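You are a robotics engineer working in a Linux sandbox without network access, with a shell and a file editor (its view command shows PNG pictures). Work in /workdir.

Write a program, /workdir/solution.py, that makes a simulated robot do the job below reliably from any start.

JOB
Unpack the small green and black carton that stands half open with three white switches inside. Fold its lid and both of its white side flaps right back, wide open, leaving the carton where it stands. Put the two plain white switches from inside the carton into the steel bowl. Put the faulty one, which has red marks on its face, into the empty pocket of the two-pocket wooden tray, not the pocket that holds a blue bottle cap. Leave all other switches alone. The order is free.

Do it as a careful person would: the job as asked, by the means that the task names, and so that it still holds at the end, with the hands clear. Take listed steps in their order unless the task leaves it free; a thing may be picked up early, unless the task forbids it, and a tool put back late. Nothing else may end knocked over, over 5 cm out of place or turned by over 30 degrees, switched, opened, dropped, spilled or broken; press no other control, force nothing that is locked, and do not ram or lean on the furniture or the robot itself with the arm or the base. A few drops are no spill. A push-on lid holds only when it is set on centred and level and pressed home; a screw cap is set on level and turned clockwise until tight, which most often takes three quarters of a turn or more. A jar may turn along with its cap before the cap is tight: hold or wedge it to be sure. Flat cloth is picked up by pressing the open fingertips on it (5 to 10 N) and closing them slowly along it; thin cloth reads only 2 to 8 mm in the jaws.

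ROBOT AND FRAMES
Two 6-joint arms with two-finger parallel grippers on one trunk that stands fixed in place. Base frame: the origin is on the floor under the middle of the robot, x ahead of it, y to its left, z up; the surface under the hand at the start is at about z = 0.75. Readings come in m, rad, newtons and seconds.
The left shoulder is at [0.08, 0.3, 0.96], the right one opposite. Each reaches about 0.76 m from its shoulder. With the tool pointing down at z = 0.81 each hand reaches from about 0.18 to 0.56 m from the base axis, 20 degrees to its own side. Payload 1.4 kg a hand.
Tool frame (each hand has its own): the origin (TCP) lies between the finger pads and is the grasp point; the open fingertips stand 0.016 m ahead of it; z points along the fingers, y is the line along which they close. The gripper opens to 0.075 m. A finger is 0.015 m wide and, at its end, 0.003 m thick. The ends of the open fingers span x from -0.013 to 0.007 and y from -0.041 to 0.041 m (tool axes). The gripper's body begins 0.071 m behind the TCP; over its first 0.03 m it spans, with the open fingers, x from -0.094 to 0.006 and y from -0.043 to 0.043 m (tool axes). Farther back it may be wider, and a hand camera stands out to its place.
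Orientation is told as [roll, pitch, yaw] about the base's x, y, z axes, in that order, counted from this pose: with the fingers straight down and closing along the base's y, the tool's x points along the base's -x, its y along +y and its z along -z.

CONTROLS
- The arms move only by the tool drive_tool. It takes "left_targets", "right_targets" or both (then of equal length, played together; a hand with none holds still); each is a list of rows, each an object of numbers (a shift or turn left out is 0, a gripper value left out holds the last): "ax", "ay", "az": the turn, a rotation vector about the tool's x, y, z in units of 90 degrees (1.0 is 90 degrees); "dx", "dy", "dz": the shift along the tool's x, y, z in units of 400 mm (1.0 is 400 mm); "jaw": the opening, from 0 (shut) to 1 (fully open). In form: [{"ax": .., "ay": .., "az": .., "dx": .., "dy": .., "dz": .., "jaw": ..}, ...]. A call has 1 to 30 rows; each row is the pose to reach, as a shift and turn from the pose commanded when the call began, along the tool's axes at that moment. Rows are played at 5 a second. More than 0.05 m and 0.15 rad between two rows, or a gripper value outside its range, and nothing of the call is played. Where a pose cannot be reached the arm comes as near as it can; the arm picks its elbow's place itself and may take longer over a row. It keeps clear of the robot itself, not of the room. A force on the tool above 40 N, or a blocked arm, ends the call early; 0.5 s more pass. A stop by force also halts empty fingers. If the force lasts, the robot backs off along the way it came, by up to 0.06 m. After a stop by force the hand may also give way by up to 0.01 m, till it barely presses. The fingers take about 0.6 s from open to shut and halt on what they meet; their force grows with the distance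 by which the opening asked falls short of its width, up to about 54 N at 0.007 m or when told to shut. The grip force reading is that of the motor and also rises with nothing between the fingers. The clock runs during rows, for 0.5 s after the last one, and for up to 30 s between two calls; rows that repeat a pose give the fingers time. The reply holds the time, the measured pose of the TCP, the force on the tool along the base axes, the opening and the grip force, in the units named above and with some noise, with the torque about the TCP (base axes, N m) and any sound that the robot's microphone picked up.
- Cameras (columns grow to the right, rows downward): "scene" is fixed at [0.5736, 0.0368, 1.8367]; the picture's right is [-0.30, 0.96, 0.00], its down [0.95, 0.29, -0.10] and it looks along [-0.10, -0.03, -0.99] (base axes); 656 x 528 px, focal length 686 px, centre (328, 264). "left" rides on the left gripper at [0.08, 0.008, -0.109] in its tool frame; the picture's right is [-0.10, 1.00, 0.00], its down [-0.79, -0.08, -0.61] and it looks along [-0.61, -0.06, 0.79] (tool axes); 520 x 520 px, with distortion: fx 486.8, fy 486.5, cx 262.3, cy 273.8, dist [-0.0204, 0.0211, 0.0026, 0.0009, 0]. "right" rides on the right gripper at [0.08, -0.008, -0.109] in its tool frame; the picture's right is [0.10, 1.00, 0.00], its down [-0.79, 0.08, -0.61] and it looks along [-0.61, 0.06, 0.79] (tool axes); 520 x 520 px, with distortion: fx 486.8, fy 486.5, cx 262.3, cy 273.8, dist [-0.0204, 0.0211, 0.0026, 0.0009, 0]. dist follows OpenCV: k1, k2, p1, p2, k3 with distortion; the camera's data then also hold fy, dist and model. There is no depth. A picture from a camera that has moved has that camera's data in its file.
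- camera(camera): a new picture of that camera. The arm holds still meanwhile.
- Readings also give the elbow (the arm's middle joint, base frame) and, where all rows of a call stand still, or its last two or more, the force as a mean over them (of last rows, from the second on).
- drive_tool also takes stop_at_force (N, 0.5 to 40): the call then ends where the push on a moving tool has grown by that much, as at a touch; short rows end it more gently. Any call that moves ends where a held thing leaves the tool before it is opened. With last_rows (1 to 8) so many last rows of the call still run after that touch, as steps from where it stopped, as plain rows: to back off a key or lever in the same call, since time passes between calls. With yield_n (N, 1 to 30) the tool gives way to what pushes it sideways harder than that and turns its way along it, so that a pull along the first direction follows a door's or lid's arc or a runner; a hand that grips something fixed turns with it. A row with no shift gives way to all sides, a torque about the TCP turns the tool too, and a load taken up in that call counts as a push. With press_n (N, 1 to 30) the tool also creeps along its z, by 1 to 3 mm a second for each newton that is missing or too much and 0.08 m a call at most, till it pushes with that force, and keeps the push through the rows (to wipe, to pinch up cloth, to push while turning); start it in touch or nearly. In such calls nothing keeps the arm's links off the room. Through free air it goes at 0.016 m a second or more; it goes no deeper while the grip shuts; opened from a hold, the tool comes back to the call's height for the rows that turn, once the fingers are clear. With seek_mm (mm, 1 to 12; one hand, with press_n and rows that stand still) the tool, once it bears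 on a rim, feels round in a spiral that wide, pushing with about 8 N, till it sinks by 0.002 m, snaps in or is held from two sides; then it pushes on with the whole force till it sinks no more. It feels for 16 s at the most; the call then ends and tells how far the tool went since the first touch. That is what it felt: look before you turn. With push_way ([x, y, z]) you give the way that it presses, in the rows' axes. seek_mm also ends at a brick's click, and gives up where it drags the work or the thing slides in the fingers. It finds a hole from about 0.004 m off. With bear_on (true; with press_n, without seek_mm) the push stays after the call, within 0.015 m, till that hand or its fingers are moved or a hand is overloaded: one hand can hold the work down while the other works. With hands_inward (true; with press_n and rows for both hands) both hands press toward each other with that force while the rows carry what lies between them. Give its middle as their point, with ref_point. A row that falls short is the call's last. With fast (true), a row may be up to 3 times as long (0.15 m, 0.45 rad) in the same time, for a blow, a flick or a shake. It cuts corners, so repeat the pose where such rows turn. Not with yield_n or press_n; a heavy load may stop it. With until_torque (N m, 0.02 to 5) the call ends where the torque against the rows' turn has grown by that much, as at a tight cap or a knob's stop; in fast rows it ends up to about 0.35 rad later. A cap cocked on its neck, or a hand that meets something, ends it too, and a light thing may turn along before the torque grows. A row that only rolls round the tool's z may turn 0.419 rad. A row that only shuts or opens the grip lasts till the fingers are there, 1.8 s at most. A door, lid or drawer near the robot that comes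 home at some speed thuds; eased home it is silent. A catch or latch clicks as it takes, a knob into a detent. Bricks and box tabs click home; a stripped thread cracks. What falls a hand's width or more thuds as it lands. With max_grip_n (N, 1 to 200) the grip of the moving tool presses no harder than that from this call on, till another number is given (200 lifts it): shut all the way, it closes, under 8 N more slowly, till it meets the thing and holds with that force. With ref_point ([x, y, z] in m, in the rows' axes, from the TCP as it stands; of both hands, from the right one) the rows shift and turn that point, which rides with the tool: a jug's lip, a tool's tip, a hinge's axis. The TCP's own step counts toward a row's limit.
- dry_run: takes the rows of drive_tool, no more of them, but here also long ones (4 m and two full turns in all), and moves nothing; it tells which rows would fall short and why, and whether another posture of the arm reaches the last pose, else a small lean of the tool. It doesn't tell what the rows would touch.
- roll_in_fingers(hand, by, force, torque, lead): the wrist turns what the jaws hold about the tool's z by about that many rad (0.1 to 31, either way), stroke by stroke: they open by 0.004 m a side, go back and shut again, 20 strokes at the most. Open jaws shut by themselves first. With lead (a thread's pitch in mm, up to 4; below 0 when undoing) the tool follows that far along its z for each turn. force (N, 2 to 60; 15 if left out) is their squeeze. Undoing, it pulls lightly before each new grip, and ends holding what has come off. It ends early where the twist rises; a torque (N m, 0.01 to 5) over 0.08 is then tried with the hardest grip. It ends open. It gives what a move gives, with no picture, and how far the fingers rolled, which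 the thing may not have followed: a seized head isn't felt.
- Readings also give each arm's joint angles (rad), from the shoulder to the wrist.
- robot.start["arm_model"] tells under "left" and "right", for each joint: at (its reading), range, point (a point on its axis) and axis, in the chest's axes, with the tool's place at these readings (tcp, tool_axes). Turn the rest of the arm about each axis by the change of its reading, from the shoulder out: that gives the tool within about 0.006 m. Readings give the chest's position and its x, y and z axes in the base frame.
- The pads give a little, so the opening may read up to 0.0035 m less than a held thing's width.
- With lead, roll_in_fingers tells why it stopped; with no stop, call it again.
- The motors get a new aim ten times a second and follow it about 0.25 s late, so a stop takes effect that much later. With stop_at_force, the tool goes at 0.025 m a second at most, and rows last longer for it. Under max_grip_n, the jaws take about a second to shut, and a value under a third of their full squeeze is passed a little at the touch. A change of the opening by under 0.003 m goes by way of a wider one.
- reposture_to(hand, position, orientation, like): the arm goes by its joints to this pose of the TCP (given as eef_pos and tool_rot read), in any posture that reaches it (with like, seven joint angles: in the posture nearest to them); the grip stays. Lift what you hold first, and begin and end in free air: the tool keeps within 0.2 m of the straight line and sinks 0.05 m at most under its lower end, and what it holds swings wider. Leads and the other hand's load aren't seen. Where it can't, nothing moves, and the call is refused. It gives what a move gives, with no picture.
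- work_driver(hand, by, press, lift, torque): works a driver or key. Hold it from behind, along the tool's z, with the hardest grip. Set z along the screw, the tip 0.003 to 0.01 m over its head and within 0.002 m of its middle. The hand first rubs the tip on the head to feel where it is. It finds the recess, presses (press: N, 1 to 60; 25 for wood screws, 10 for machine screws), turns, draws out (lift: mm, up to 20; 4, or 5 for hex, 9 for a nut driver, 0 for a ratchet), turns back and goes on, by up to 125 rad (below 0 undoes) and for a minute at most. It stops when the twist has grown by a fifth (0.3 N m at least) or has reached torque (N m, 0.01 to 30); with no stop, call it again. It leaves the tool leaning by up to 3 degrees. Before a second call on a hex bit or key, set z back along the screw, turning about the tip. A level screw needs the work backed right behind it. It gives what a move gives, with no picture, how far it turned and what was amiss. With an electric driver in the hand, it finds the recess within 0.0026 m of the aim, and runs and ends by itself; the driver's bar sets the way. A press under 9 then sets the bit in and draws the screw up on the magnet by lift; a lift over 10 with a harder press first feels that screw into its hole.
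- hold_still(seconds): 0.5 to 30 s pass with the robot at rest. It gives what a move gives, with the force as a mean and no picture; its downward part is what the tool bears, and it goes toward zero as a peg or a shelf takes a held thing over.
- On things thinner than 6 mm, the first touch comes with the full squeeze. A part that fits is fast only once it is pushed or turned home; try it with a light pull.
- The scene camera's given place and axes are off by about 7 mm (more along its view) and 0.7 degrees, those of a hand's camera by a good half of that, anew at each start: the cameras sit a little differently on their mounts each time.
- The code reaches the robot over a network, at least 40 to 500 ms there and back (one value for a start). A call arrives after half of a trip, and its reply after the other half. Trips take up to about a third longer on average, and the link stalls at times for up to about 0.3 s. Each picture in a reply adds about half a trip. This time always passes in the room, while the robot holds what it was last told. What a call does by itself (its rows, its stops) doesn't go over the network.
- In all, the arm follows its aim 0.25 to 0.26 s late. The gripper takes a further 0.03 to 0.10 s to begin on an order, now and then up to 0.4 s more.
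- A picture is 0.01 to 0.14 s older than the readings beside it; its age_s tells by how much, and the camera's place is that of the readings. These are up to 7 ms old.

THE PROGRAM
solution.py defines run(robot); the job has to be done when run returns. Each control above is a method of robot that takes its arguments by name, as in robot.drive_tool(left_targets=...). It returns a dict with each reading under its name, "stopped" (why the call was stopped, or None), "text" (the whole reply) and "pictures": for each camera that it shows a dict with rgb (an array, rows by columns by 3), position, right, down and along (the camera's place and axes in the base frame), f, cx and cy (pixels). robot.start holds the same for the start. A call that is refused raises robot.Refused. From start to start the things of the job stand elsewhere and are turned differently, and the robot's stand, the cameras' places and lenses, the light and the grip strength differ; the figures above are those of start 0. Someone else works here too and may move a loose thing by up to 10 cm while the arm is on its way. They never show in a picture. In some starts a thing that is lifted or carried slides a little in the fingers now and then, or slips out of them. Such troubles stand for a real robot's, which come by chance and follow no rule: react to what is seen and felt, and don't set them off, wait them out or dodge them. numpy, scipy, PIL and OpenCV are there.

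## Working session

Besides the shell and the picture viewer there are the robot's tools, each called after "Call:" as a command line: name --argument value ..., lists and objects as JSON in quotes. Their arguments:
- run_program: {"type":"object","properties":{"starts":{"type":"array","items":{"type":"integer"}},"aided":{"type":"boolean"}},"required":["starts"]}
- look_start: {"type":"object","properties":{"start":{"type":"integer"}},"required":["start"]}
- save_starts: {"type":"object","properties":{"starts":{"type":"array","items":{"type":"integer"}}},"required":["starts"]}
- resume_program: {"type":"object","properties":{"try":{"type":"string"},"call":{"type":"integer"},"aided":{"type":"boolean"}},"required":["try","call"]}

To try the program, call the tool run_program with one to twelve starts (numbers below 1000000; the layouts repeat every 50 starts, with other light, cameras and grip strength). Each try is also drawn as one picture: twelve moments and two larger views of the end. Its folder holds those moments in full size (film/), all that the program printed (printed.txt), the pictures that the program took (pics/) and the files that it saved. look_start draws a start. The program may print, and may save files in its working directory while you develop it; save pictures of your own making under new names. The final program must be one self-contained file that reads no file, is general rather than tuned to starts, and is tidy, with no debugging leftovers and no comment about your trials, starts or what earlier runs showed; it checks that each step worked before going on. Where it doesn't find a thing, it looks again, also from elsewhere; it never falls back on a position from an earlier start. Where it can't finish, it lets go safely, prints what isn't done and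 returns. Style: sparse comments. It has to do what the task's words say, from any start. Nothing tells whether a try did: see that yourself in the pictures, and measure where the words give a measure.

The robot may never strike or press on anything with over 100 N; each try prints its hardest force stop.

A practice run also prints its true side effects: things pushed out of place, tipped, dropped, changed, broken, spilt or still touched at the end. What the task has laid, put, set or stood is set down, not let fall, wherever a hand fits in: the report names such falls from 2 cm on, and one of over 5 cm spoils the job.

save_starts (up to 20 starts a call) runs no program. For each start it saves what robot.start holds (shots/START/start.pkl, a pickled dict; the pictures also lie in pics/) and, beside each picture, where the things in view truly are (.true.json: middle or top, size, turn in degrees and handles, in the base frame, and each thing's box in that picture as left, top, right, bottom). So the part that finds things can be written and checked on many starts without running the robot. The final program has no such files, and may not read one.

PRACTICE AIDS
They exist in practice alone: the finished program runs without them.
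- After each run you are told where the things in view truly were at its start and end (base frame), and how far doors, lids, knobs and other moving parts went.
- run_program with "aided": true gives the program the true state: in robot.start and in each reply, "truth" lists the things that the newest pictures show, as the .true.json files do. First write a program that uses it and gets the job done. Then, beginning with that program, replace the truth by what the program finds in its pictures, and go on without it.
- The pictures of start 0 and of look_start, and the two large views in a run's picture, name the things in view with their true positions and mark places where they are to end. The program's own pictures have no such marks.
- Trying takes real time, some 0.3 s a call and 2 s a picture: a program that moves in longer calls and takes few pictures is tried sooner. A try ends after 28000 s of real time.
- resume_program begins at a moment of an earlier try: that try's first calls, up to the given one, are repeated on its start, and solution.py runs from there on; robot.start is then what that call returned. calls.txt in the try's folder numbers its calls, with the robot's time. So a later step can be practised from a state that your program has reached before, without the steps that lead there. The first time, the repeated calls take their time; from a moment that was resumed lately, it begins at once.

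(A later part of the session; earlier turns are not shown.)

```bash
cd /workdir && cat src/a_head.py src/b_models.py src/c_view.py
```

```text
"""Opens the carton wide, then sorts its switches into the steel bowl and the wooden tray."""
import contextlib
import itertools

import cv2
import numpy as np
from scipy.spatial.transform import Rotation

TABLE = 0.75
UP = np.array([0.0, 0.0, 1.0])
DOWN_POSE = np.diag([-1.0, 1.0, -1.0])
JAW = 0.075
rad = np.radians


class Retry(Exception):
    """A step didn't work out; the robot looks again and decides anew."""


def rot(v):
    v = np.asarray(v, float)
    return Rotation.from_rotvec(v.reshape(-1, 3)).as_matrix().reshape(v.shape + (3,))


def rvec(R):
    return Rotation.from_matrix(R).as_rotvec()


def about(axis, angle):
    return rot(np.multiply.outer(angle, np.eye(3)[axis]))


def facing(heading, tilt, roll=0.0):
    return about(2, heading) @ about(1, -tilt) @ DOWN_POSE @ about(2, roll)


def turned(R, v):
    return (R @ np.asarray(v)[..., None])[..., 0]


def square(M):
    u, _, v = np.linalg.svd(np.array(M, float))
    return u @ v


def grid(*axes):
    return np.array(list(itertools.product(*axes)), float).T


def span(a, b, n):
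    return np.linspace(np.array(a, float), np.array(b, float), n)


def apart(a, b):
    return np.hypot(a[0] - b[0], a[1] - b[1])


def frame(s):
    return np.array([s[0], s[1], TABLE]), about(2, s[2])


def world(s, P):
    t, R = frame(s)
    return np.asarray(P) @ R.T + t


def local(s, P):
    t, R = frame(s)
    return (np.asarray(P) - t) @ R


# ---------------------------------------------------------------- shapes

LID, LEFT_FLAP, RIGHT_FLAP = 3, 4, 5
LEAF_NAME = {LID: "lid", LEFT_FLAP: "left flap", RIGHT_FLAP: "right flap"}
LEAF_OPEN = {LID: rad(170), LEFT_FLAP: rad(175), RIGHT_FLAP: rad(175)}
HALF_OPEN = rad([86, 65, 65])
BOWL_WALL = [(0.0, 0.007), (0.039, 0.007), (0.047, 0.021), (0.0585, 0.046)]
CUP_WALL = [(0.03, 0.0), (0.032, 0.075), (0.0, 0.075)]
POCKET = 0.0435
# Half length, half width, bottom and top of a switch's parts.
PLATE, BODY, ROCKER = (0.029, 0.0135, 0.0055, 0.0085), (0.02, 0.011, -0.0085, 0.0055), (0.0125, 0.0075, 0.0085, 0.0115)
# The height of a switch's middle and its bank when it lies face up, face down or on a side.
POSES = [(0.0085, 0.0), (0.0115, np.pi), (0.012, rad(80)), (0.012, rad(-80))]


def line(a, b, bright=(0, 0, 0)):
    """An edge, with the direction in which its brighter side lies (zero if unknown)."""
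    return [np.array([a, b, bright], float)]


def outline(points, bright=0):
    mid = np.mean(points, axis=0)
    return [np.array([points[i - 1], points[i], bright * (mid - points[i])]) for i in range(len(points))]


def rect(hx, hy, z, x=0.0):
    return np.array([(x - hx, -hy, z), (x + hx, -hy, z), (x + hx, hy, z), (x - hx, hy, z)])


def ring(r, z, n=32):
    a = np.arange(n) * 2 * np.pi / n
    return np.c_[r * np.cos(a), r * np.sin(a), np.full(n, z)]


def walls(hx, hy, top, x=0.0, low=0.0):
    lo, hi = rect(hx, hy, low, x), rect(hx, hy, top, x)
    return [np.array([lo[i - 1], lo[i], hi[i], hi[i - 1]]) for i in range(4)]


def placed(t, R, edges, faces=()):
    edges = np.array(edges) @ R.T
    edges[:, :2] += t
    return edges, [f @ R.T + t for f in faces]


def leaf_point(leaf, angle, r, along, inward=0.0):
    """A point of the lid or a flap in the carton's frame, r from its hinge."""
    out = -r * np.cos(angle) - inward * np.sin(angle)
    up = r * np.sin(angle) - inward * np.cos(angle)
    out, up, along = np.broadcast_arrays(out, up, along)
    if leaf == LID:
        return np.stack([0.062 + out, along, 0.066 + up], -1)
    return np.stack([along, (0.099 + out) * (1 if leaf == LEFT_FLAP else -1), 0.063 + up], -1)


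def leaf_faces(leaf, angle):
    if leaf == LID:
        wide, far = np.array([-1, -1, 1, 1]), np.array([0, 1, 1, 0])
        return [leaf_point(leaf, angle, 0.124 * far, 0.0996 * wide, 0.0004 + 0.0008 * far),
                leaf_point(leaf, angle, 0.12, 0.0937 * wide, 0.001 + 0.021 * far)]
    return [leaf_point(leaf, angle, np.array([-0.0005, 0.0688, 0.0688, -0.0005]), np.array([-0.06, -0.028, 0.0567, 0.06]))]


def carton_model(s):
    """s holds x, y, yaw and the angles of the leaves; the lid is hinged towards +x."""
    leaves = [f for leaf in LEAF_NAME for f in leaf_faces(leaf, s[leaf])]
    edges = line((-0.0626, -0.1, 0.0638), (-0.0626, 0.1, 0.0638), (1, 0, 0))
    edges += line((-0.0603, -0.098, 0.0638), (-0.0603, 0.098, 0.0638), (-1, 0, 0))
    edges += line((-0.0626, -0.0238, 0.064), (-0.0626, -0.0159, 0.002), (0, 1, 0))
    edges += outline(rect(0.0625, 0.1, 0.0))
    for corner in rect(0.0625, 0.1, 0.0)[[0, 3]]:
        edges += line(corner, corner + 0.063 * UP)
    for face in leaves:
        edges += outline(face)
    return placed(*frame(s), edges, leaves + walls(0.0615, 0.099, 0.064) + [rect(0.0625, 0.1, 0.003)])


def tray_walls(lower=0.0):
    return walls(0.0906, 0.0472, 0.0542 - lower) + walls(0, 0.0472, 0.051 - lower, -0.004)[:1]


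def tray_model(s):
    """The empty pocket lies towards +x."""
    edges = outline(rect(0.0945, 0.0512, 0.0542), 1)
    for rim, divider in ((0.0542, 0.051), (0.0056, 0.0056)):
        edges += outline(rect(0.0866, 0.0432, rim), -1) + outline(rect(0.004, 0.0432, divider, -0.004), 1)[::2]
    return placed(*frame(s), edges, tray_walls())


def bowl_model(s):
    rim, foot = ring(0.0595, 0.0445, 12), ring(0.045, 0.01, 12)
    return placed(*frame(s), outline(ring(0.06, 0.046)), [np.array([foot[i - 1], foot[i], rim[i], rim[i - 1]]) for i in range(12)])


def cup_model(s):
    return placed(*frame(s), outline(ring(0.0315, 0.075, 20)))


def switch_frame(s):
    """s holds x, y, yaw, z, pitch and bank."""
    return np.array([s[0], s[1], s[3]]), about(2, s[2]) @ about(1, s[4]) @ about(0, s[5])


def face_up(s):
    return switch_frame(s)[1][2, 2] > 0.7


def switch_model(s):
    """The outlines of those faces that look upward."""
    p, R = switch_frame(s)
    if R[2, 2] > 0.7:
        return placed(p, R, outline(rect(*PLATE[:2], PLATE[3]), 1) + outline(rect(*ROCKER[:2], ROCKER[3]), 1))
    plate, body = (walls(x, y, high, low=low) for x, y, low, high in (PLATE, BODY))
    if R[2, 2] < -0.7:
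        edges = outline(rect(*PLATE[:3]), 1) + outline(rect(*BODY[:3]), 1)
    else:
        side = 3 if R[2, 1] > 0 else 1
        edges = outline(plate[side], 1) + outline(body[side], 1)[:3]
    return placed(p, R, edges, body + [rect(*PLATE[:2], 0.007)])


def switch_points():
    rims = [rect(*PLATE[:2], 0.007), rect(*BODY[:3]), rect(*ROCKER[:2], ROCKER[3])]
    return np.concatenate([span(rim[i - 1], rim[i], n + 1)[1:] for rim in rims for i, n in enumerate([3, 5, 3, 5])])


def finger_model(width):
    edges = []
    for s in (1, -1):
        back = [(0.0064, s * (width / 2 + t), z) for t, z in ((0.0028, 0.0155), (0.0074, -0.0108), (0.0229, -0.0475))]
        edges += line(back[0], back[1], (0, s, 0)) + line(back[1], back[2], (0, s, 0))
        edges += line((-0.006, s * width / 2, 0.0155), (-0.029, s * width / 2, -0.0195))
    return np.array(edges), []


def finger_section(z):
    """A finger's thickness and the x of its back at z in the tool's frame."""
    return (np.interp(-z, [-0.016, 0.011, 0.048, 0.056], [0.003, 0.0075, 0.023, 0.028]),
            np.interp(-z, [-0.016, 0.02, 0.038, 0.056], [-0.005, -0.029, -0.05, -0.09]))


def finger_balls(width):
    z = np.linspace(0.016, -0.056, 16)
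    thick, back = finger_section(z)
    return np.concatenate([np.c_[x + 0 * z, s * (width / 2 + t + 0 * z), z, 0 * z] for s in (1, -1)
                           for x, t in ((0.007, 0), (0.007, thick), (back, thick / 2), (back / 2, thick))])


def finger_distance(P, width):
    x, y, z = np.moveaxis(P, -1, 0)
    (thick, back), out = finger_section(z), np.abs(y) - width / 2
    return np.maximum.reduce([out - thick, -out, x - 0.007, 0.8 * (back - x), z - 0.016, -0.056 - z])


def body_balls(width):
    """The gripper's body, the wrist and the camera on its rod, as x, y, z, radius in the tool's frame."""
    half = max(width / 2 + 0.02, 0.036)
    balls = [(x, y, z, 0.009) for x in np.linspace(-0.086, -0.002, 6) for y in np.linspace(-half, half, 6)
             for z in (-0.066, -0.082)]
    balls += [(-0.044, 0, z, 0.031) for z in (-0.11, -0.135, -0.16, -0.19)] + [(-0.044, 0, -0.24, 0.045)]
    balls += [(x, 0, -0.122, 0.01) for x in np.linspace(-0.005, 0.07, 7)] + [(0.088, 0, -0.12, 0.024)]
    return np.array(balls)


# ---------------------------------------------------------------- fitting shapes to pictures

def sample(img, uv):
    uv = np.asarray(uv, np.float32)
    flat = uv.reshape(-1, uv.shape[-2], 2)
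    return cv2.remap(img, flat[..., 0], flat[..., 1], cv2.INTER_LINEAR).reshape(uv.shape[:-1] + img.shape[2:])


def edge_strength(gx, gy, nx, ny, signed):
    across = gx * nx + gy * ny
    e = np.maximum(np.where(signed, across, np.abs(across)) - 1.5 * np.abs(gy * nx - gx * ny) - 0.004, 0)
    return (e / (e + 0.04)).astype(np.float32)


def blocked(P, eye, faces):
    """The share of the way from each point to the eye at which the last face is passed; zero if the sight is free."""
    out = np.zeros(len(P))
    d = eye - P
    for q in faces:
        n = np.cross(q[2] - q[0], q[3] - q[1])
        n /= np.linalg.norm(n)
        gap = (q[0] - P) @ n
        t = gap / (d @ n + 1e-12)
        inward = np.cross(n, np.roll(q, -1, 0) - q)
        inside = ((P + d * t[:, None]) @ inward.T > (q * inward).sum(1)).all(1)
        out = np.maximum(out, t * ((t < 1) & (np.abs(gap) > 0.0022) & inside))
    return out


class View:
    def __init__(self, pic):
        self.rgb = np.ascontiguousarray(pic["rgb"])
        self.pose = np.array(pic["position"], float), square(np.array([pic["right"], pic["down"], pic["along"]]).T)
        self.f = np.array([pic["f"], pic.get("fy", pic["f"])])
        self.c = np.array([pic["cx"], pic["cy"]]) - 0.5
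        self.dist = np.array(pic.get("dist", np.zeros(5)), float)
        self.grey = self.rgb.astype(np.float32) @ np.float32([0.3, 0.5, 0.2])
        self.tone = cv2.GaussianBlur(np.log(self.grey + 0.4 * np.median(self.grey) + 8), (0, 0), 0.8)
        self.gx = cv2.Sobel(self.tone, cv2.CV_32F, 1, 0, scale=0.125)
        self.gy = cv2.Sobel(self.tone, cv2.CV_32F, 0, 1, scale=0.125)
        self.free = np.zeros(self.grey.shape, np.float32)
        self.free[3:-3, 3:-3] = 1
        self.maps = {}

    def project(self, P, pose=None):
        p, R = pose or self.pose
        Q = (np.asarray(P) - p) @ R
        z = np.maximum(Q[..., 2], 1e-3)
        x, y = np.clip(Q[..., 0] / z, -4, 4), np.clip(Q[..., 1] / z, -4, 4)
        k1, k2, p1, p2 = self.dist[:4]
        r = np.minimum(x * x + y * y, 1.0)
        g = 1 + k1 * r + k2 * r * r
        u = x * g + 2 * p1 * x * y + p2 * (r + 2 * x * x)
        v = y * g + p1 * (r + 2 * y * y) + 2 * p2 * x * y
        return np.stack([u, v], -1) * self.f + self.c

    def at_height(self, uv, z):
        p, R = self.pose
        ray = R @ np.r_[(np.asarray(uv) - self.c) / self.f, 1]
        return p + ray * (z - p[2]) / ray[2]

    def pixels_per_metre(self, P):
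        return self.f[0] / max((P - self.pose[0]) @ self.pose[1][:, 2], 0.05)

    def beside(self, P, grow):
        """One for the pixels that are more than grow away from the hull of the points, else zero."""
        hull = cv2.convexHull(np.clip(self.project(P), -2000, 2000).astype(np.int32))
        return cv2.polylines(cv2.fillConvexPoly(np.ones_like(self.free), hull, 0), [hull], True, 0, 2 * grow)

    def mask(self, P, grow):
        self.free *= self.beside(P, grow)

    def colours(self, P):
        return sample(self.rgb.astype(np.float32), self.project(P))

    def blobs(self, test, z, least):
        """Middles of the patches whose colour passes the test, largest first; least is an area in square metres."""
        r, g, b = np.moveaxis(cv2.GaussianBlur(self.rgb.astype(np.float32), (0, 0), 1.0), -1, 0)
        n, _, stats, mids = cv2.connectedComponentsWithStats((test(r, g, b) & (self.free > 0)).astype(np.uint8))
        found = [(stats[i, 4], self.at_height(mids[i], z)) for i in range(1, n)]
        return [P for area, P in sorted(found, key=lambda f: -f[0])
                if area > least * self.pixels_per_metre(P) ** 2 and in_workspace(P)]

    def edge_map(self, k, signed, blur):
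        key = (k % (24 if signed else 12), signed, blur)
        if key not in self.maps:
            a = k * np.pi / 12
            e = edge_strength(self.gx, self.gy, np.cos(a), np.sin(a), signed) * self.free
            e = cv2.dilate(e, np.ones((2 * blur - 1,) * 2, np.uint8))
            self.maps[key] = cv2.GaussianBlur(e, (0, 0), 0.8 * blur) - 0.2 * self.free
        return self.maps[key]


def in_workspace(P):
    return 0.2 < P[0] < 0.95 and abs(P[1]) < 0.6


class Marks:
    """Points along those edges of a model that a camera sees."""

    def __init__(self, view, model, pose=None, spacing=6, margin=0, cover=()):
        edges, faces = model
        pose = pose or view.pose
        ends = np.clip(view.project(edges[:, :2], pose), -200, 850)
        count = np.clip(np.linalg.norm(ends[:, 0] - ends[:, 1], axis=1) / spacing, 1, 60).astype(int)
        which = np.repeat(np.arange(len(edges)), count)
        t = np.concatenate([(np.arange(n) + 0.5) / n for n in count])[:, None]
        e = edges[which]
        P = e[:, 0] + (e[:, 1] - e[:, 0]) * t
        uv = view.project(P, pose)
        d = view.project(P + 0.01 * (e[:, 1] - e[:, 0]), pose) - uv
        n = np.c_[-d[:, 1], d[:, 0]] / (np.linalg.norm(d, axis=1)[:, None] + 1e-9)
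        n[((view.project(P + 0.01 * e[:, 2], pose) - uv) * n).sum(1) < 0] *= -1
        keep = (blocked(P, pose[0], [*faces, *cover]) == 0) & ((P - pose[0]) @ pose[1][:, 2] > 0.03)
        if margin:
            keep &= ((uv > -margin) & (uv < np.array(view.free.shape[::-1]) + margin)).all(1)
        else:
            keep &= sample(view.free, uv) > 0.99
        self.which, self.t, self.uv, self.n = which[keep], t[keep], uv[keep], n[keep]
        self.signed, self.share = e[keep, 2].any(1), keep.mean()
        self.hit = np.zeros(keep.sum())

    def points(self, edges):
        e = edges[self.which]
        return e[:, 0] + (e[:, 1] - e[:, 0]) * self.t

    def best_shift(self, view, reach, blur):
        """The shift within reach pixels that lays the marks best on the picture's edges, and its merit."""
        size = 2 * reach + 1
        total = np.zeros((size, size), np.float32)
        h, w = view.free.shape
        bins = np.round(np.arctan2(self.n[:, 1], self.n[:, 0]) * 12 / np.pi).astype(int)
        for (u, v), k, signed in zip((np.round(self.uv).astype(int) - reach).tolist(), bins.tolist(), self.signed.tolist()):
            u0, v0, u1, v1 = max(u, 0), max(v, 0), min(u + size, w), min(v + size, h)
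            if u1 > u0 and v1 > v0:
                total[v0 - v:v1 - v, u0 - u:u1 - u] += view.edge_map(k, signed, blur)[v0:v1, u0:u1]
        v, u = np.unravel_index(total.argmax(), total.shape)
        return total[v, u] / (len(bins) + 4), np.array([u - reach, v - reach])


class Fit:
    """Fits the parameters x of build(x) -> (model, camera pose) to a picture's edges, from wide to narrow search."""

    def __init__(self, view, build, x, sigma, widths, prior=None, spacing=6, cover=()):
        self.x, sigma = np.array(x, float), np.array(sigma, float)
        prior = self.x.copy() if prior is None else prior
        loose = np.flatnonzero(sigma > 0)
        self.score, self.spread = 0.0, sigma.copy()
        for width in widths:
            self.marks = marks = Marks(view, *build(self.x), spacing, cover=cover)
            if len(marks.uv) < 6:
                return
            steps = np.arange(-width, width + 0.01, 0.5)
            uv = marks.uv[:, None] + steps[:, None] * marks.n[:, None]
            e = edge_strength(sample(view.gx, uv), sample(view.gy, uv), marks.n[:, :1], marks.n[:, 1:], marks.signed[:, None])
            e *= sample(view.free, uv) * (e >= np.roll(e, 1, 1)) * (e >= np.roll(e, -1, 1))
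            e[:, [0, -1]] = 0
            best = (e * np.exp(-0.7 * (steps / width) ** 2)).argmax(1)
            weight, gap = e[np.arange(len(e)), best], steps[best]
            J = np.zeros((len(gap), len(loose)))
            for k, i in enumerate(loose):
                model, pose = build(self.x + 1e-4 * np.eye(len(sigma))[i])
                J[:, k] = ((view.project(marks.points(model[0]), pose) - marks.uv) * marks.n).sum(1) * 1e4
            step = np.zeros(len(loose))
            for _ in range(5):
                w = 0.3 * weight / (1 + ((gap - J @ step) / (0.3 * width)) ** 2) / max(1, width / 3) ** 2
                self.information = (J.T * w) @ J
                H = self.information + np.diag(sigma[loose] ** -2)
                step = np.linalg.solve(H, (J.T * w) @ gap + (prior - self.x)[loose] / sigma[loose] ** 2)
            self.x[loose] += step
        marks.hit = (np.abs(gap - J @ step) < min(1.6, 0.5 * width)) * np.minimum(weight / 0.3, 1)
        self.score = marks.hit.mean()
        self.spread[loose] = np.sqrt(np.diag(np.linalg.inv(H)))


def search(view, model, seeds, reach, sigma, keep=3, cover=(), blur=2):
    """Fits of a model (x, y, ...) from its most promising seeds, each free to shift by reach metres; best first."""
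    def shifted(s, metres, blur):
        shape = model(s)
        mid = shape[0][:, 0].mean(0)
        marks = Marks(view, shape, spacing=7, margin=30, cover=cover)
        merit, duv = marks.best_shift(view, int(min(metres * view.pixels_per_metre(mid), 120)) + 1, blur)
        s = np.array(s, float)
        s[:2] += (view.at_height(view.project(mid) + duv, mid[2]) - mid)[:2]
        return merit, s

    rough = sorted((shifted(s, reach, blur) for s in seeds), key=lambda r: -r[0])[:keep]
    fits = [Fit(view, lambda x: (model(x), view.pose), shifted(s, 0.01, blur)[1], sigma, [5, 4, 3, 2.5, 2], spacing=4, cover=cover)
            for _, s in rough]
    return sorted(fits, key=lambda f: -f.score)


def around(P, reach, step):
    offsets = np.arange(-round(reach / step), round(reach / step) + 1) * step
    return [(P[0] + dx, P[1] + dy) for dx in offsets for dy in offsets]


def is_green(r, g, b):
    return (g > 1.12 * r) & (g > 1.35 * b) & (g > 50)


def is_blue(r, g, b):
    return (b > 1.35 * r) & (b > 1.2 * g) & (b > 45)


def leaf_marks(view, s, leaf):
    edges = [e for f in leaf_faces(leaf, s[leaf]) for e in outline(f)[1:]]
    return Marks(view, (placed(*frame(s), edges)[0], carton_model(s)[1]), spacing=5)


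def scan_leaf(view, s, leaf):
    """The angle at which the most of the leaf's outline lies on edges of the picture."""
    def merit(angle):
        marks = leaf_marks(view, np.r_[s[:leaf], angle, s[leaf + 1:]], leaf)
        return marks.best_shift(view, 1, 2)[0] * np.sqrt(len(marks.uv)) - 0.3 * abs(angle - s[leaf])
    return max(np.linspace(rad(15), LEAF_OPEN[leaf], 64), key=merit)


def find_carton(view, known):
    last = known.get("carton")
    if last is None:
        seeds = [(*xy, a, *HALF_OPEN) for P in view.blobs(is_green, TABLE + 0.16, 8e-4)[:2]
                 for xy in around(P, 0.07, 0.07) for a in rad(np.arange(0, 360, 8))]
    else:
        seeds = [(*xy, last[2] + a, *last[3:]) for xy in around(last, 0.08, 0.08) for a in rad(np.arange(-35, 36, 7))]
    return search(view, carton_model, seeds, 0.05, SIGMA["carton"], blur=3)


def find_tray(view, known):
    """The tray is the two-pocket frame around a blue cap."""
    seeds = [(P[0] + POCKET * np.cos(a), P[1] + POCKET * np.sin(a), a)
             for P in view.blobs(is_blue, TABLE + 0.02, 2e-4)[:4] for a in rad(np.arange(0, 360, 6))]
    return search(view, tray_model, seeds, 0.03, SIGMA["tray"])


def find_round(view, model):
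    seeds = [(*xy, 0) for xy in around((0.58, 0.0), 0.55, 0.11) if in_workspace(xy)]
    return [fit for fit in search(view, model, seeds, 0.06, SIGMA["bowl"], keep=8) if fit.marks.share > 0.5]


def ring_colour(view, s, radius, height):
    return np.median(view.colours(world(s, ring(radius, height))), axis=0)


def find_bowl(view, known):
    def is_steel(s):
        inner, outer = ring_colour(view, s, 0.048, 0.046), ring_colour(view, s, 0.075, 0.046)
        return inner.min() > 0.6 * inner.max() and inner.sum() > 1.1 * outer.sum()
    return [fit for fit in find_round(view, bowl_model) if is_steel(fit.x)]


def find_cups(view, bowl):
    return [fit for fit in find_round(view, cup_model) if fit.score > 0.7 and apart(fit.x, bowl) > 0.06]


def find_ground(view, things):
    """The ground's height under points: whatever is brighter than the table, and not known, is some low thing on it."""
    cell, corner = 0.005, np.array([0.1, -0.7])
    uv = view.project(np.c_[corner + cell * grid(range(180), range(280)).T, np.full(180 * 280, TABLE)].reshape(180, 280, 3))
    unknown = view.free.copy()
    for name, s in things.items():
        P = MODEL[name](s)[0][:, 0]
        unknown *= view.beside(np.r_[P, P * [1, 1, 0] + TABLE * UP], 4)
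    wood = np.median(sample(view.tone, view.project(world(things["carton"], ring(0.19, 0.0, 60)))))
    bright = (sample(unknown * (view.tone > wood + 0.45), uv) > 0.5).astype(np.uint8)
    bright = cv2.dilate(cv2.erode(bright, np.ones((5, 5), np.uint8)), np.ones((9, 9), np.uint8))

    def ground(P):
        i = np.clip(((P[..., :2] - corner) / cell + 0.5).astype(int), 0, np.array(bright.shape) - 1)
        return TABLE + 0.022 * bright[i[..., 0], i[..., 1]]
    return ground


def distinct(fits, least):
    kept = []
    for fit in fits:
        if all(apart(fit.x, other.x) > least for other in kept):
            kept.append(fit)
    return kept


def find_switches(view, places, yaws, reach, tumbled, cover):
    """Switches on the ground near the places, best first; only tumbled ones may lie other than flat and face up."""
    near = view.pixels_per_metre(places[0]) > 1000
    sigma = SIGMA["tumbled" if tumbled and near else "switch"]
    fits = []
    for height, bank in POSES if tumbled else POSES[:1]:
        seeds = [(x, y, yaw, z + height, 0, bank) for x, y, z in places for yaw in yaws]
        fits += search(view, switch_model, seeds, reach, sigma, keep=16, cover=cover, blur=2 if near else 1)
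    return distinct(sorted((fit for fit in fits if fit.marks.share > 0.3), key=lambda fit: -fit.score * fit.marks.share), 0.022)


def change_map(view, before):
    change = view.tone - before.tone
    return cv2.GaussianBlur(np.abs(change - np.median(change)), (0, 0), 2) * view.free * before.free


def redness(view, s, cover):
    """How much redder than the plate's middle the places of the crosses look; None if they can't be seen."""
    def red(points):
        p, R = switch_frame(s)
        P = p + np.c_[points, np.full(len(points), PLATE[3])] @ R.T
        seen = (blocked(P, view.pose[0], cover) == 0) & (sample(view.free, view.project(P)) > 0.99)
        c = view.colours(P)[seen] + 1
        return np.log(c[:, 0] / c[:, 1]) if seen.mean() > 0.8 else None
    patch = grid(np.linspace(-0.003, 0.003, 5), np.linspace(-0.003, 0.003, 5)).T
    plain = red(grid(np.linspace(-0.005, 0.005, 5), np.linspace(-0.005, 0.005, 5)).T)
    corners = [red(patch + corner) for corner in grid([-0.0226, 0.0226], [-0.0075, 0.0075]).T]
    corners = [c.mean() for c in corners if c is not None]
    return np.mean(corners) - np.median(plain) if face_up(s) and corners and plain is not None else None


MODEL = {"carton": carton_model, "tray": tray_model, "bowl": bowl_model}
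FINDER = {"carton": find_carton, "tray": find_tray, "bowl": find_bowl}
SIGMA = {"carton": [0.02, 0.02, 0.1, 0, 0, 0], "tray": [0.02, 0.02, 0.1], "bowl": [0.02, 0.02, 0],
         "switch": [0.01, 0.01, 0.2, 0, 0, 0], "tumbled": [0.01, 0.01, 0.2, 0.004, 0.15, 0.15]}
```

```bash
cd /workdir && cat src/d_arm.py src/e_plan.py
```

```text
# ---------------------------------------------------------------- arms

FRICTION = rad([0.1, 0.55, 0.35, 0.3, 0.25, 0.2])
# Joint offsets, the shift between the scene camera's world and the robot's, and the shift of the hand camera.
ERROR_SIGMA = np.r_[rad([1.3, 1.3, 1.3, 1.5, 1.5, 3.0]), 0.015, 0.015, 0.002, 0.0015, 0.0015, 0.0015]


class Chain:
    """Closed-form kinematics over the angles yaw, upper arm, elbow, wrist, side and roll."""

    def __init__(self, model, chest):
        pt, axes = np.array(model["point"]) + chest, np.array(model["axis"])
        R, tcp = square(np.array(model["tool_axes"]).T), np.array(model["tcp"]) + chest
        wrist = pt[6] + axes[6] * ((pt[5] - pt[6]) @ axes[6])
        self.base = pt[0, :2]
        self.shoulder = np.array([np.linalg.norm(pt[1, :2] - self.base), pt[1, 2]])
        self.links = np.linalg.norm([pt[3] - pt[1], pt[4] - pt[3], wrist - pt[4]], axis=1)
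        self.wrist = R.T @ (wrist - tcp)
        q = self.angles(tcp, R)
        side = np.array([-np.sin(q[0]), np.cos(q[0]), 0])
        used = [0, 1, 3, 4, 5, 6]
        sign = np.sign((axes[used] * [UP, -side, side, side, np.cross(R[:, 2], side), R[:, 2]]).sum(1))
        room = np.array(model["range"])[used] - np.array(model["at"])[used, None]
        self.limits = np.sort(q[:, None] + sign[:, None] * room, axis=1)
        self.limits[2, 0] = rad(8)

    def angles(self, p, R):
        l1, l2, l3 = self.links
        w = p + R @ self.wrist
        d, a = w[..., :2] - self.base, R[..., 2]
        yaw = np.arctan2(d[..., 1], d[..., 0])
        c, s = np.cos(yaw), np.sin(yaw)
        side = np.arcsin(np.clip(a[..., 1] * c - a[..., 0] * s, -1, 1))
        pitch = np.arctan2(-a[..., 2], a[..., 0] * c + a[..., 1] * s)
        r = np.linalg.norm(d, axis=-1) - self.shoulder[0] - l3 * np.cos(pitch)
        z = w[..., 2] - self.shoulder[1] + l3 * np.sin(pitch)
        elbow = np.arccos(np.clip((r * r + z * z - l1 * l1 - l2 * l2) / (2 * l1 * l2), -1, 1))
        upper = np.arctan2(z, r) + np.arctan2(l2 * np.sin(elbow), l1 + l2 * np.cos(elbow))
        x0 = -np.stack([np.sin(pitch) * c, np.sin(pitch) * s, np.cos(pitch)], -1)
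        roll = np.arctan2((np.cross(x0, R[..., 0]) * a).sum(-1), (x0 * R[..., 0]).sum(-1))
        return np.stack([yaw, upper, elbow, pitch + upper - elbow, side, roll], -1)

    def joints(self, q):
        """Shoulder, elbow and the two points of the wrist."""
        slopes = np.cumsum(q[..., 1:4] * [1, -1, -1], -1)
        steps = np.stack([np.cos(slopes), np.sin(slopes)], -1) * self.links[:, None]
        r, z = np.moveaxis(self.shoulder + np.cumsum(np.insert(steps, 0, 0, axis=-2), -2), -1, 0)
        return np.stack([self.base[0] + r * np.cos(q[..., :1]), self.base[1] + r * np.sin(q[..., :1]), z], -1)

    def pose(self, q):
        yaw, upper, elbow, wrist, side, roll = np.moveaxis(q, -1, 0)
        R = about(2, yaw) @ about(1, wrist - upper + elbow - np.pi / 2) @ about(0, side) @ DOWN_POSE @ about(2, roll)
        return self.joints(q)[..., 3, :] - R @ self.wrist, R


class Arm:
    """Angles q are as the motors read them; poses are true ones, as far as the arm's errors are known."""

    def __init__(self, robot, name):
        self.robot, self.name, self.side = robot, name, 1 if name == "left" else -1
        self.chain = Chain(robot.start["arm_model"][name], np.array(robot.start["chest position"]))
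        self.error, self.doubt = np.zeros(12), np.diag(ERROR_SIGMA ** 2)
        self.read(robot.start)
        self.lead, self.opening = np.zeros(6), JAW
        self.resume()

    def read(self, reply):
        roll, pitch, yaw = reply[self.name + "_tool_rot"]
        R = about(2, yaw) @ about(1, pitch) @ about(0, roll) @ DOWN_POSE
        self.reading = np.array(reply[self.name + "_eef_pos"]), R
        self.q, self.width = self.chain.angles(*self.reading), reply[self.name + "_grip_width"]

    def pose(self, q=None, error=None):
        error = self.error if error is None else error
        p, R = self.chain.pose((self.q if q is None else q) + error[:6])
        return p + error[6:9], R

    def camera(self, mount, error):
        p, R = self.pose(error=error)
        return p + R @ (mount[0] + error[9:]), R @ mount[1]

    def angles(self, p, R):
        return self.chain.angles(p - self.error[6:9], R) - self.error[:6]

    def room(self, q):
        """How far the angles are from the joints' limits and from the stretched arm."""
        return np.minimum(q - self.chain.limits[:, 0], self.chain.limits[:, 1] - q).min(-1)

    def raised(self, q, height, slant=0.0):
        """The hand higher up, drawn back by slant, and tilted so much more that it stays within reach."""
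        p, R = self.pose(q)
        height = np.asarray(height, float)[..., None]
        across = np.stack([np.sin(q[..., 0]), -np.cos(q[..., 0]), 0 * q[..., 0]], -1)
        return self.angles(p + height * (UP - slant * R[..., 2] * [1, 1, 0]), rot(1.3 * height * across) @ R)

    def send(self, qs):
        p, R = self.chain.pose(qs)
        for i in range(0, len(qs), 30):
            p0, R0 = self.sent
            steps = np.c_[(p[i:i + 30] - p0) @ R0 / 0.4, rvec(R0.T @ R[i:i + 30]) / (np.pi / 2)].tolist()
            rows = [dict(zip(("dx", "dy", "dz", "ax", "ay", "az"), step), jaw=float(self.opening / JAW)) for step in steps]
            try:
                reply = self.robot.drive_tool(**{self.name + "_targets": rows})
            except self.robot.Refused as refusal:
                self.goal = self.chain.angles(*self.sent) - self.lead
                raise Retry(f"the {self.name} arm refused a move: {refusal}") from None
            self.read(reply)
            self.sent = p[i + len(rows) - 1], R[i + len(rows) - 1]
            if reply["stopped"] or "out of reach" in reply["text"]:
                self.lead = np.zeros(6)
                self.resume()
                self.in_step = False
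                raise Retry(f"the {self.name} arm was stopped: {reply['stopped'] or 'out of reach'}")

    def resume(self):
        """Takes the readings for the command, which isn't known after a stop; this is exact only in free air."""
        self.goal, self.sent, self.in_step = self.q, self.chain.pose(self.q + self.lead), True

    def between(self, vias, pace):
        """Angles from via to via, in steps of at most pace metres."""
        path = [vias[0]]
        for a, b in zip(vias, vias[1:]):
            p, R = self.chain.pose(span(a, b, 9))
            turn = np.linalg.norm(rvec(np.swapaxes(R[:-1], 1, 2) @ R[1:]), axis=1).max()
            longest = max(np.linalg.norm(np.diff(p, axis=0), axis=1).max() / pace, turn / min(6 * pace, 0.11))
            path += list(span(a, b, int(8 * longest) + 2)[1:])

    def follow(self, vias, pace=0.03):
        """Each joint is led by its friction in the way that it turns."""
        path = self.between([self.goal, *vias], pace)
        path = np.r_[path[:-1], path[-1] + np.outer([0.4, 0.1, 0, 0], path[-2] - path[-1])]
        aims = []
        for q, step in zip(path[1:], np.diff(path, axis=0)):
            self.lead = np.clip(self.lead + 4 * step, -FRICTION, FRICTION)
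            aims.append(q + self.lead)
        self.goal = path[-1]
        self.send(np.array(aims))

    def miss(self):
        return self.pose(self.goal)[0] - self.pose()[0]

    def settle(self):
        """Works off what friction left of the way, by those joints first that needn't turn back."""
        miss = self.miss()
        if not 0.002 < np.linalg.norm(miss) < 0.007:
            return
        J = (self.pose(self.q + 1e-4 * np.eye(6))[0] - self.pose()[0]).T * 1e4
        weight = np.ones(6)
        for _ in range(2):
            step = weight * (J.T @ np.linalg.solve((J * weight) @ J.T + 0.002 * np.eye(3), miss))
            weight = np.where(step * self.lead < 0, 0.15, 1.0)
        back = (step * self.lead < 0) & (np.abs(step) * np.linalg.norm(J, axis=0) > 0.001)
        self.lead = np.where(back, np.sign(step) * FRICTION, self.lead + step)
        self.send(np.array([self.goal + self.lead] * 2))

    def jaws(self, opening):
        self.opening = opening
        self.send(np.array([self.goal + self.lead] * 3))


# ---------------------------------------------------------------- planning

FAR = 0.03
TIP = np.array([0.001, 0.0, 0.016])
CAMERA = np.array([0.08, 0.0, -0.109])
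GRASP_OPENING = 0.0085
RELEASE_OPENING = 0.004
HEIGHTS = np.linspace(0, 0.08, 17)


class Room:
    """Obstacles: flat plates with half their thickness, round things by their profile, and the ground's height."""

    def __init__(self, plates, rounds=(), ground=lambda P: TABLE):
        self.plates, self.rounds, self.ground = list(plates), list(rounds), ground
        planes = []
        for q, half in self.plates:
            n = np.cross(q[2] - q[0], q[3] - q[1])
            normals = np.r_[np.cross(np.roll(q, -1, 0) - q, n), [n]]
            normals /= np.linalg.norm(normals, axis=1)[:, None]
            planes.append(np.c_[normals, (normals * q[[0, 1, 2, 3, 0]]).sum(1)])
        self.planes = np.float32(planes)
        self.corners = np.reshape([P for q, _ in self.plates for P in q if P[2] > TABLE + 0.012], (-1, 3))

    def distance(self, P, reach):
        out = np.full(len(P), reach, np.float32)
        x, y, z = np.float32(P.T).copy()

        def near(lo, hi):
            lo, hi = np.float32(lo - reach), np.float32(hi + reach)
            return np.flatnonzero((z < hi[2]) & (x > lo[0]) & (x < hi[0]) & (y > lo[1]) & (y < hi[1]))

        for (q, half), planes in zip(self.plates, self.planes):
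            k = near(q.min(0) - half, q.max(0) + half)
            d = planes[:, :3] @ [x[k], y[k], z[k]] - planes[:, 3:]
            beside, off = d[:4].max(0), np.abs(d[4]) - half
            gap = np.hypot(np.maximum(beside, 0), np.maximum(off, 0)) + np.minimum(np.maximum(beside, off), 0)
            out[k] = np.minimum(out[k], gap)
        for s, profile in self.rounds:
            wide, top = np.max(profile, axis=0)
            k = near(np.r_[s[:2] - wide, 0], np.r_[s[:2] + wide, TABLE + top])
            r, h = np.hypot(x[k] - np.float32(s[0]), y[k] - np.float32(s[1])), z[k] - TABLE
            for (r0, h0), (r1, h1) in zip(profile, profile[1:]):
                t = np.clip(((r - r0) * (r1 - r0) + (h - h0) * (h1 - h0)) / ((r1 - r0) ** 2 + (h1 - h0) ** 2), 0, 1)
                out[k] = np.minimum(out[k], np.hypot(r - r0 - t * (r1 - r0), h - h0 - t * (h1 - h0)))
        return out

    def clearance(self, p, R, balls):
        """Bare points, such as the fingertips, may come close to the ground."""
        P = p[..., None, :] + balls[:, :3] @ np.swapaxes(R, -1, -2)
        gap = self.distance(P.reshape(-1, 3), FAR + balls[:, 3].max()).reshape(P.shape[:-1])
        if balls[:, 3].any():
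            gap = np.minimum(gap, P[..., 2] - self.ground(P))
        return np.minimum((gap - balls[:, 3]).min(-1), FAR)

    def hand_clearance(self, p, R, width):
        poking = finger_distance((self.corners - p[..., None, :]) @ R, width).min(-1, initial=FAR)
        return np.minimum.reduce([poking, self.clearance(p, R, finger_balls(width)), self.clearance(p, R, body_balls(width))])


def switch_plates(s):
    p, R = switch_frame(s)
    return [(p + rect(x, y, (low + high) / 2) @ R.T, (high - low) / 2) for x, y, low, high in (PLATE, BODY, ROCKER)]


def strain(arm, q):
    """A nearly stretched arm is imprecise, and the joints have their limits."""
    return (np.maximum(rad(34) - q[..., 2], 0) / rad(5)) ** 2 + (np.maximum(0.12 - arm.room(q), 0) / 0.01) ** 2


def crowding(gaps, wanted):
    return ((np.maximum(wanted - gaps, 0) / 0.0017) ** 2 + np.maximum(0.002 - gaps, 0) / 0.0002).sum(0)


def heading_to(arm, P):
    return np.arctan2(P[1] - arm.chain.base[1], P[0] - arm.chain.base[0])


def easy_tilt(arm, P):
    """The least tilt at which the arm reaches the place with ease."""
    tilts = rad(np.arange(0, 90, 2))
    q = arm.angles(np.array([P[0], P[1], TABLE + 0.02]), facing(heading_to(arm, P), tilts))
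    return tilts[np.argmin(strain(arm, q) + tilts * 20)]


class Plan:
    """The best way within the bounds, found by evolution, or the best one near an earlier plan.

    ways(*x) gives the angles and the cost of candidates, gaps(angles, *x) their clearances, which takes longer.
    """

    def __init__(self, arm, bounds, ways, gaps, wanted, least, earlier=None):
        rng, (low, high) = np.random.default_rng(0), np.transpose(bounds)
        X = earlier.x[None] if earlier else rng.uniform(low, high, (12000, len(low)))
        best = []
        for spread in (0.02, 0.01, 0.005, 0) if earlier else (0.12, 0.08, 0.05, 0.03, 0.02, 0.01, 0):
            q, cost = ways(*X.T)
            order = np.argsort(cost)[:1800]
            for k in np.split(order, range(150, len(order), 150)):
                if len(best) == 15 and cost[k[0]] > best[-1][0]:
                    break
                gap = np.atleast_2d(gaps(q[k], *X[k].T))
                best = sorted([*best, *zip(cost[k] + crowding(gap, wanted), gap.min(0), X[k], q[k])], key=lambda b: b[0])[:15]
            X = np.array([b[2] for b in best])[rng.integers(len(best), size=450)]
            X = np.clip(X + rng.normal(size=X.shape) * spread * (high - low), low, high)
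        self.arm, (self.cost, self.gap, self.x, self.q) = arm, best[0]
        self.safe = self.gap > least and arm.room(self.q).min() > 0.06


def plan_view(arm, room, hold, P, distance, lowest):
    """A pose from which the hand camera looks down steeply at P, past the fingers and what they hold."""
    def ways(heading, tilt, off, far):
        R = facing(heading_to(arm, P) + heading, tilt)
        p = P - turned(R, CAMERA + (distance * far)[:, None] * np.c_[-np.sin(off), 0 * off, np.cos(off)])
        q = arm.angles(p, R)
        cost = ((tilt + off - rad(34)) / rad(7)) ** 2 + ((heading + heading_to(arm, P) / 2) / rad(12)) ** 2
        cost += ((off - rad(20 if hold else 26)) / rad(4)) ** 2 + ((far - 1) / 0.2) ** 2
        return q, cost + strain(arm, q) + (np.maximum(lowest - p[:, 2], 0) / 0.003) ** 2

    bounds = [rad([-30, 30]), rad([8, 60]), rad([18, 35]), (1, 1.4)]
    return Plan(arm, bounds, ways, lambda q, *x: room.hand_clearance(*arm.pose(q), JAW), FAR, 0.015)


def upright(y):
    x = np.cross(y, UP) / np.linalg.norm(y[:2])
    return np.c_[x, y, np.cross(x, y)]


def plan_grasp(arm, room, s, axis, ideal_tilt, earlier=None):
    """The fingers close on the switch's ends (axis 0) or sides (axis 1), so never on its rocker."""
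    centre, lying = switch_frame(s)
    axes = upright(lying[:, axis])
    width = min(2 * (PLATE[axis] + GRASP_OPENING), JAW)
    plate = (rect(*PLATE[:2], 0.007) @ lying.T @ axes)[:, 0]

    def ways(tilt, lean, twist, along, flip):
        R = axes @ about(2, np.pi * np.round(flip) + twist) @ about(0, lean) @ facing(0.0, tilt)
        depth = -0.003 + np.abs(np.sin(lean)) * width / 2 + 0.006 * np.sin(tilt)
        q = arm.angles(centre + np.c_[plate.mean() + along, 0 * along, depth] @ axes.T - R @ TIP, R)
        middle = along * (1 - 2 * np.round(flip)) - 0.008 * np.tan(tilt)
        cost = (lean / rad(5)) ** 2 + (twist / rad(5)) ** 2 + (middle / 0.007) ** 2 + ((tilt - ideal_tilt) / rad(8)) ** 2
        return q, cost + strain(arm, q) + 6 * (axis == 0)

    def gaps(q, tilt, lean, twist, *rest):
        gap = room.hand_clearance(*arm.pose(arm.raised(q[:, None], HEIGHTS[::4])), width).min(1)
        return gap, GRASP_OPENING - 0.012 * np.abs(np.sin(twist))

    reach = 0.3 * np.ptp(plate) + 0.001
    plan = Plan(arm, [rad([0, 66]), rad([-15, 15]), rad([-14, 14]), (-reach, reach), (0, 1)], ways, gaps, 0.008, 0.001, earlier)
    plan.axis, plan.width, plan.way = axis, width, arm.raised(plan.q, HEIGHTS)
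    return plan


class Hold:
    """A gripped switch: p and R place it in the tool's frame, rest is how it lay in the axes R."""

    def __init__(self, s, grasp, p, R, width, faulty):
        centre, lying = switch_frame(s)
        axes = upright(lying[:, grasp.axis] * np.sign(lying[:, grasp.axis] @ R[:, 1]))
        up = axes[:, 2] @ R * [1, 0, 1]
        up /= np.linalg.norm(up)
        self.p, self.R = R.T @ (centre - p) * [1, 0, 1], np.c_[np.cross([0, 1, 0], up), [0, 1, 0], up]
        self.rest, self.grasp, self.width, self.faulty = axes.T @ lying, grasp, width, faulty
        self.hitches = 0
        self.points = switch_points() @ self.rest.T
        self.balls = np.c_[self.points @ self.R.T + self.p, np.zeros(len(self.points))]

    def fits(self, width):
        return width > 0.6 * self.width


def plan_place(arm, room, hold, middle, reach, ground, spare=0.0, earlier=None):
    """Sets the held switch down on the ground within reach of middle; spare aside of it leaves room for a second one."""
    rest = ground(middle) - hold.points[:, 2].min()
    plates, rounds = Room(room.plates), Room([], room.rounds)

    def lies(yaw, along, aside, pitch, bank, lift):
        lying = about(2, heading_to(arm, middle) + yaw) @ about(1, pitch) @ about(0, bank)
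        offset = turned(about(2, heading_to(arm, middle) + yaw), np.c_[along, aside, 0 * along]) + np.r_[middle[:2], 0]
        P = offset[:, None] + hold.points @ np.swapaxes(lying, 1, 2)
        return offset + np.outer((ground(P) - P[..., 2]).max(1) + lift, UP), lying

    def ways(yaw, along, aside, pitch, bank, lift, slant):
        centre, lying = lies(yaw, along, aside, pitch, bank, lift)
        R = lying @ hold.R.T
        q = arm.angles(centre - R @ hold.p, R)
        fall = centre[:, 2] - rest
        cost = (fall / 0.007) ** 2 + (np.maximum(fall - 0.014, 0) / 0.003) ** 2 + (pitch / rad(12)) ** 2 + (bank / rad(14)) ** 2
        cost += (along / reach) ** 2 + ((np.abs(aside) - spare) / (0.002 if spare else reach)) ** 2 + slant ** 2
        return q, cost + strain(arm, q) + (yaw / rad(60)) ** 2

    def gaps(q, *x):
        p, R = arm.pose(arm.raised(q[:, None], HEIGHTS, x[6][:, None, None]))
        gap = [room.hand_clearance(p[:, ::2], R[:, ::2], hold.width + 2 * RELEASE_OPENING),
               plates.clearance(p, R, hold.balls) + 0.001,
               rounds.clearance(p, R, hold.balls) + np.maximum(0.008 - 0.3 * HEIGHTS, 0)]
        if spare:
            p, R = p[:, ::4] - 2 * x[2][:, None, None] * R[:, :1, :, 1] * [1, 1, 0], R[:, ::4]
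            twin = np.minimum(plates.hand_clearance(p, R, hold.width), plates.clearance(p, R, hold.balls))
            gap.append(np.maximum(twin, 0.1 * twin) + 0.003)
        return [g.min(1) for g in gap]

    bounds = [rad([-80, 80]), (-reach, reach), (-reach, reach), rad([-40, 25]), rad([-50, 50]), (0, 0.04), (0, 1.2)]
    plan = Plan(arm, bounds, ways, gaps, 0.008, 0.0, earlier)
    (centre,), _ = lies(*plan.x[:6, None])
    plan.fall, plan.way = centre[2] - rest, arm.raised(plan.q, HEIGHTS, plan.x[6])
    yaw, pitch, bank = Rotation.from_matrix(about(2, heading_to(arm, middle) + plan.x[0]) @ hold.rest).as_euler("ZYX")
    plan.lie = np.array([*centre[:2], yaw, rest, pitch, bank])
    return plan


def plan_push(arm, room, carton, leaf, beyond, earlier=None):
    """Shut fingers enter beside the leaf and carry it round its hinge; room holds all but the leaf."""
    angles = np.r_[carton[leaf], np.linspace(carton[leaf], LEAF_OPEN[leaf], 9)]
    inward = np.r_[0.035, np.full(7, 0.001), 0.001 - beyond / 2, 0.001 - beyond]
    way = world(carton, leaf_point(leaf, angles, 0, 0)) - world(carton, leaf_point(leaf, angles, 0, 0, 1.0))
    corners = grid([-0.006, 0.006], [-0.003, 0.003], [0])
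    leaves = [Room((world(carton, f), 0.001) for f in leaf_faces(leaf, a)) for a in angles]
    shank = np.array([b for b in finger_balls(0) if b[2] < -0.015])

    def ways(heading, tilt, roll, along, r):
        R = facing(heading_to(arm, carton) + heading, tilt, roll)[:, None]
        P = world(carton, leaf_point(leaf, angles, r[:, None], along[:, None], inward))
        ahead = (turned(np.swapaxes(R, -1, -2), way) @ corners).max(-1)
        q = arm.angles(P - ahead[..., None] * way - R @ TIP, R)
        cost = (roll / rad(60)) ** 2 + (heading / rad(30)) ** 2 + ((r - 0.07) / 0.015) ** 2 + ((along - 0.01) / 0.04) ** 2
        return q, cost + strain(arm, q).max(1)

    def gaps(q, *x):
        p, R = arm.pose(np.concatenate([arm.raised(q[:, :1], [0.03, 0.06]), q[:, ::3]], 1))
        gap = leaves[0].hand_clearance(p[:, :3], R[:, :3], 0).min(1)
        for i in (1, 2, 3):
            gap = np.minimum(gap, leaves[3 * i].clearance(p[:, i + 2], R[:, i + 2], body_balls(0)) + 0.005)
        return room.hand_clearance(p, R, 0).min(1) - 0.004, np.minimum(gap, leaves[-1].clearance(p[:, -1], R[:, -1], shank))

    reach = [(-0.06, 0.06), (0.045, 0.07)] if leaf == LID else [(-0.01, 0.03), (0.045, 0.05)]
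    return Plan(arm, [rad([-45, 45]), rad([15, 70]), rad([-90, 90]), *reach], ways, gaps, 0.012, 0.0, earlier)
```

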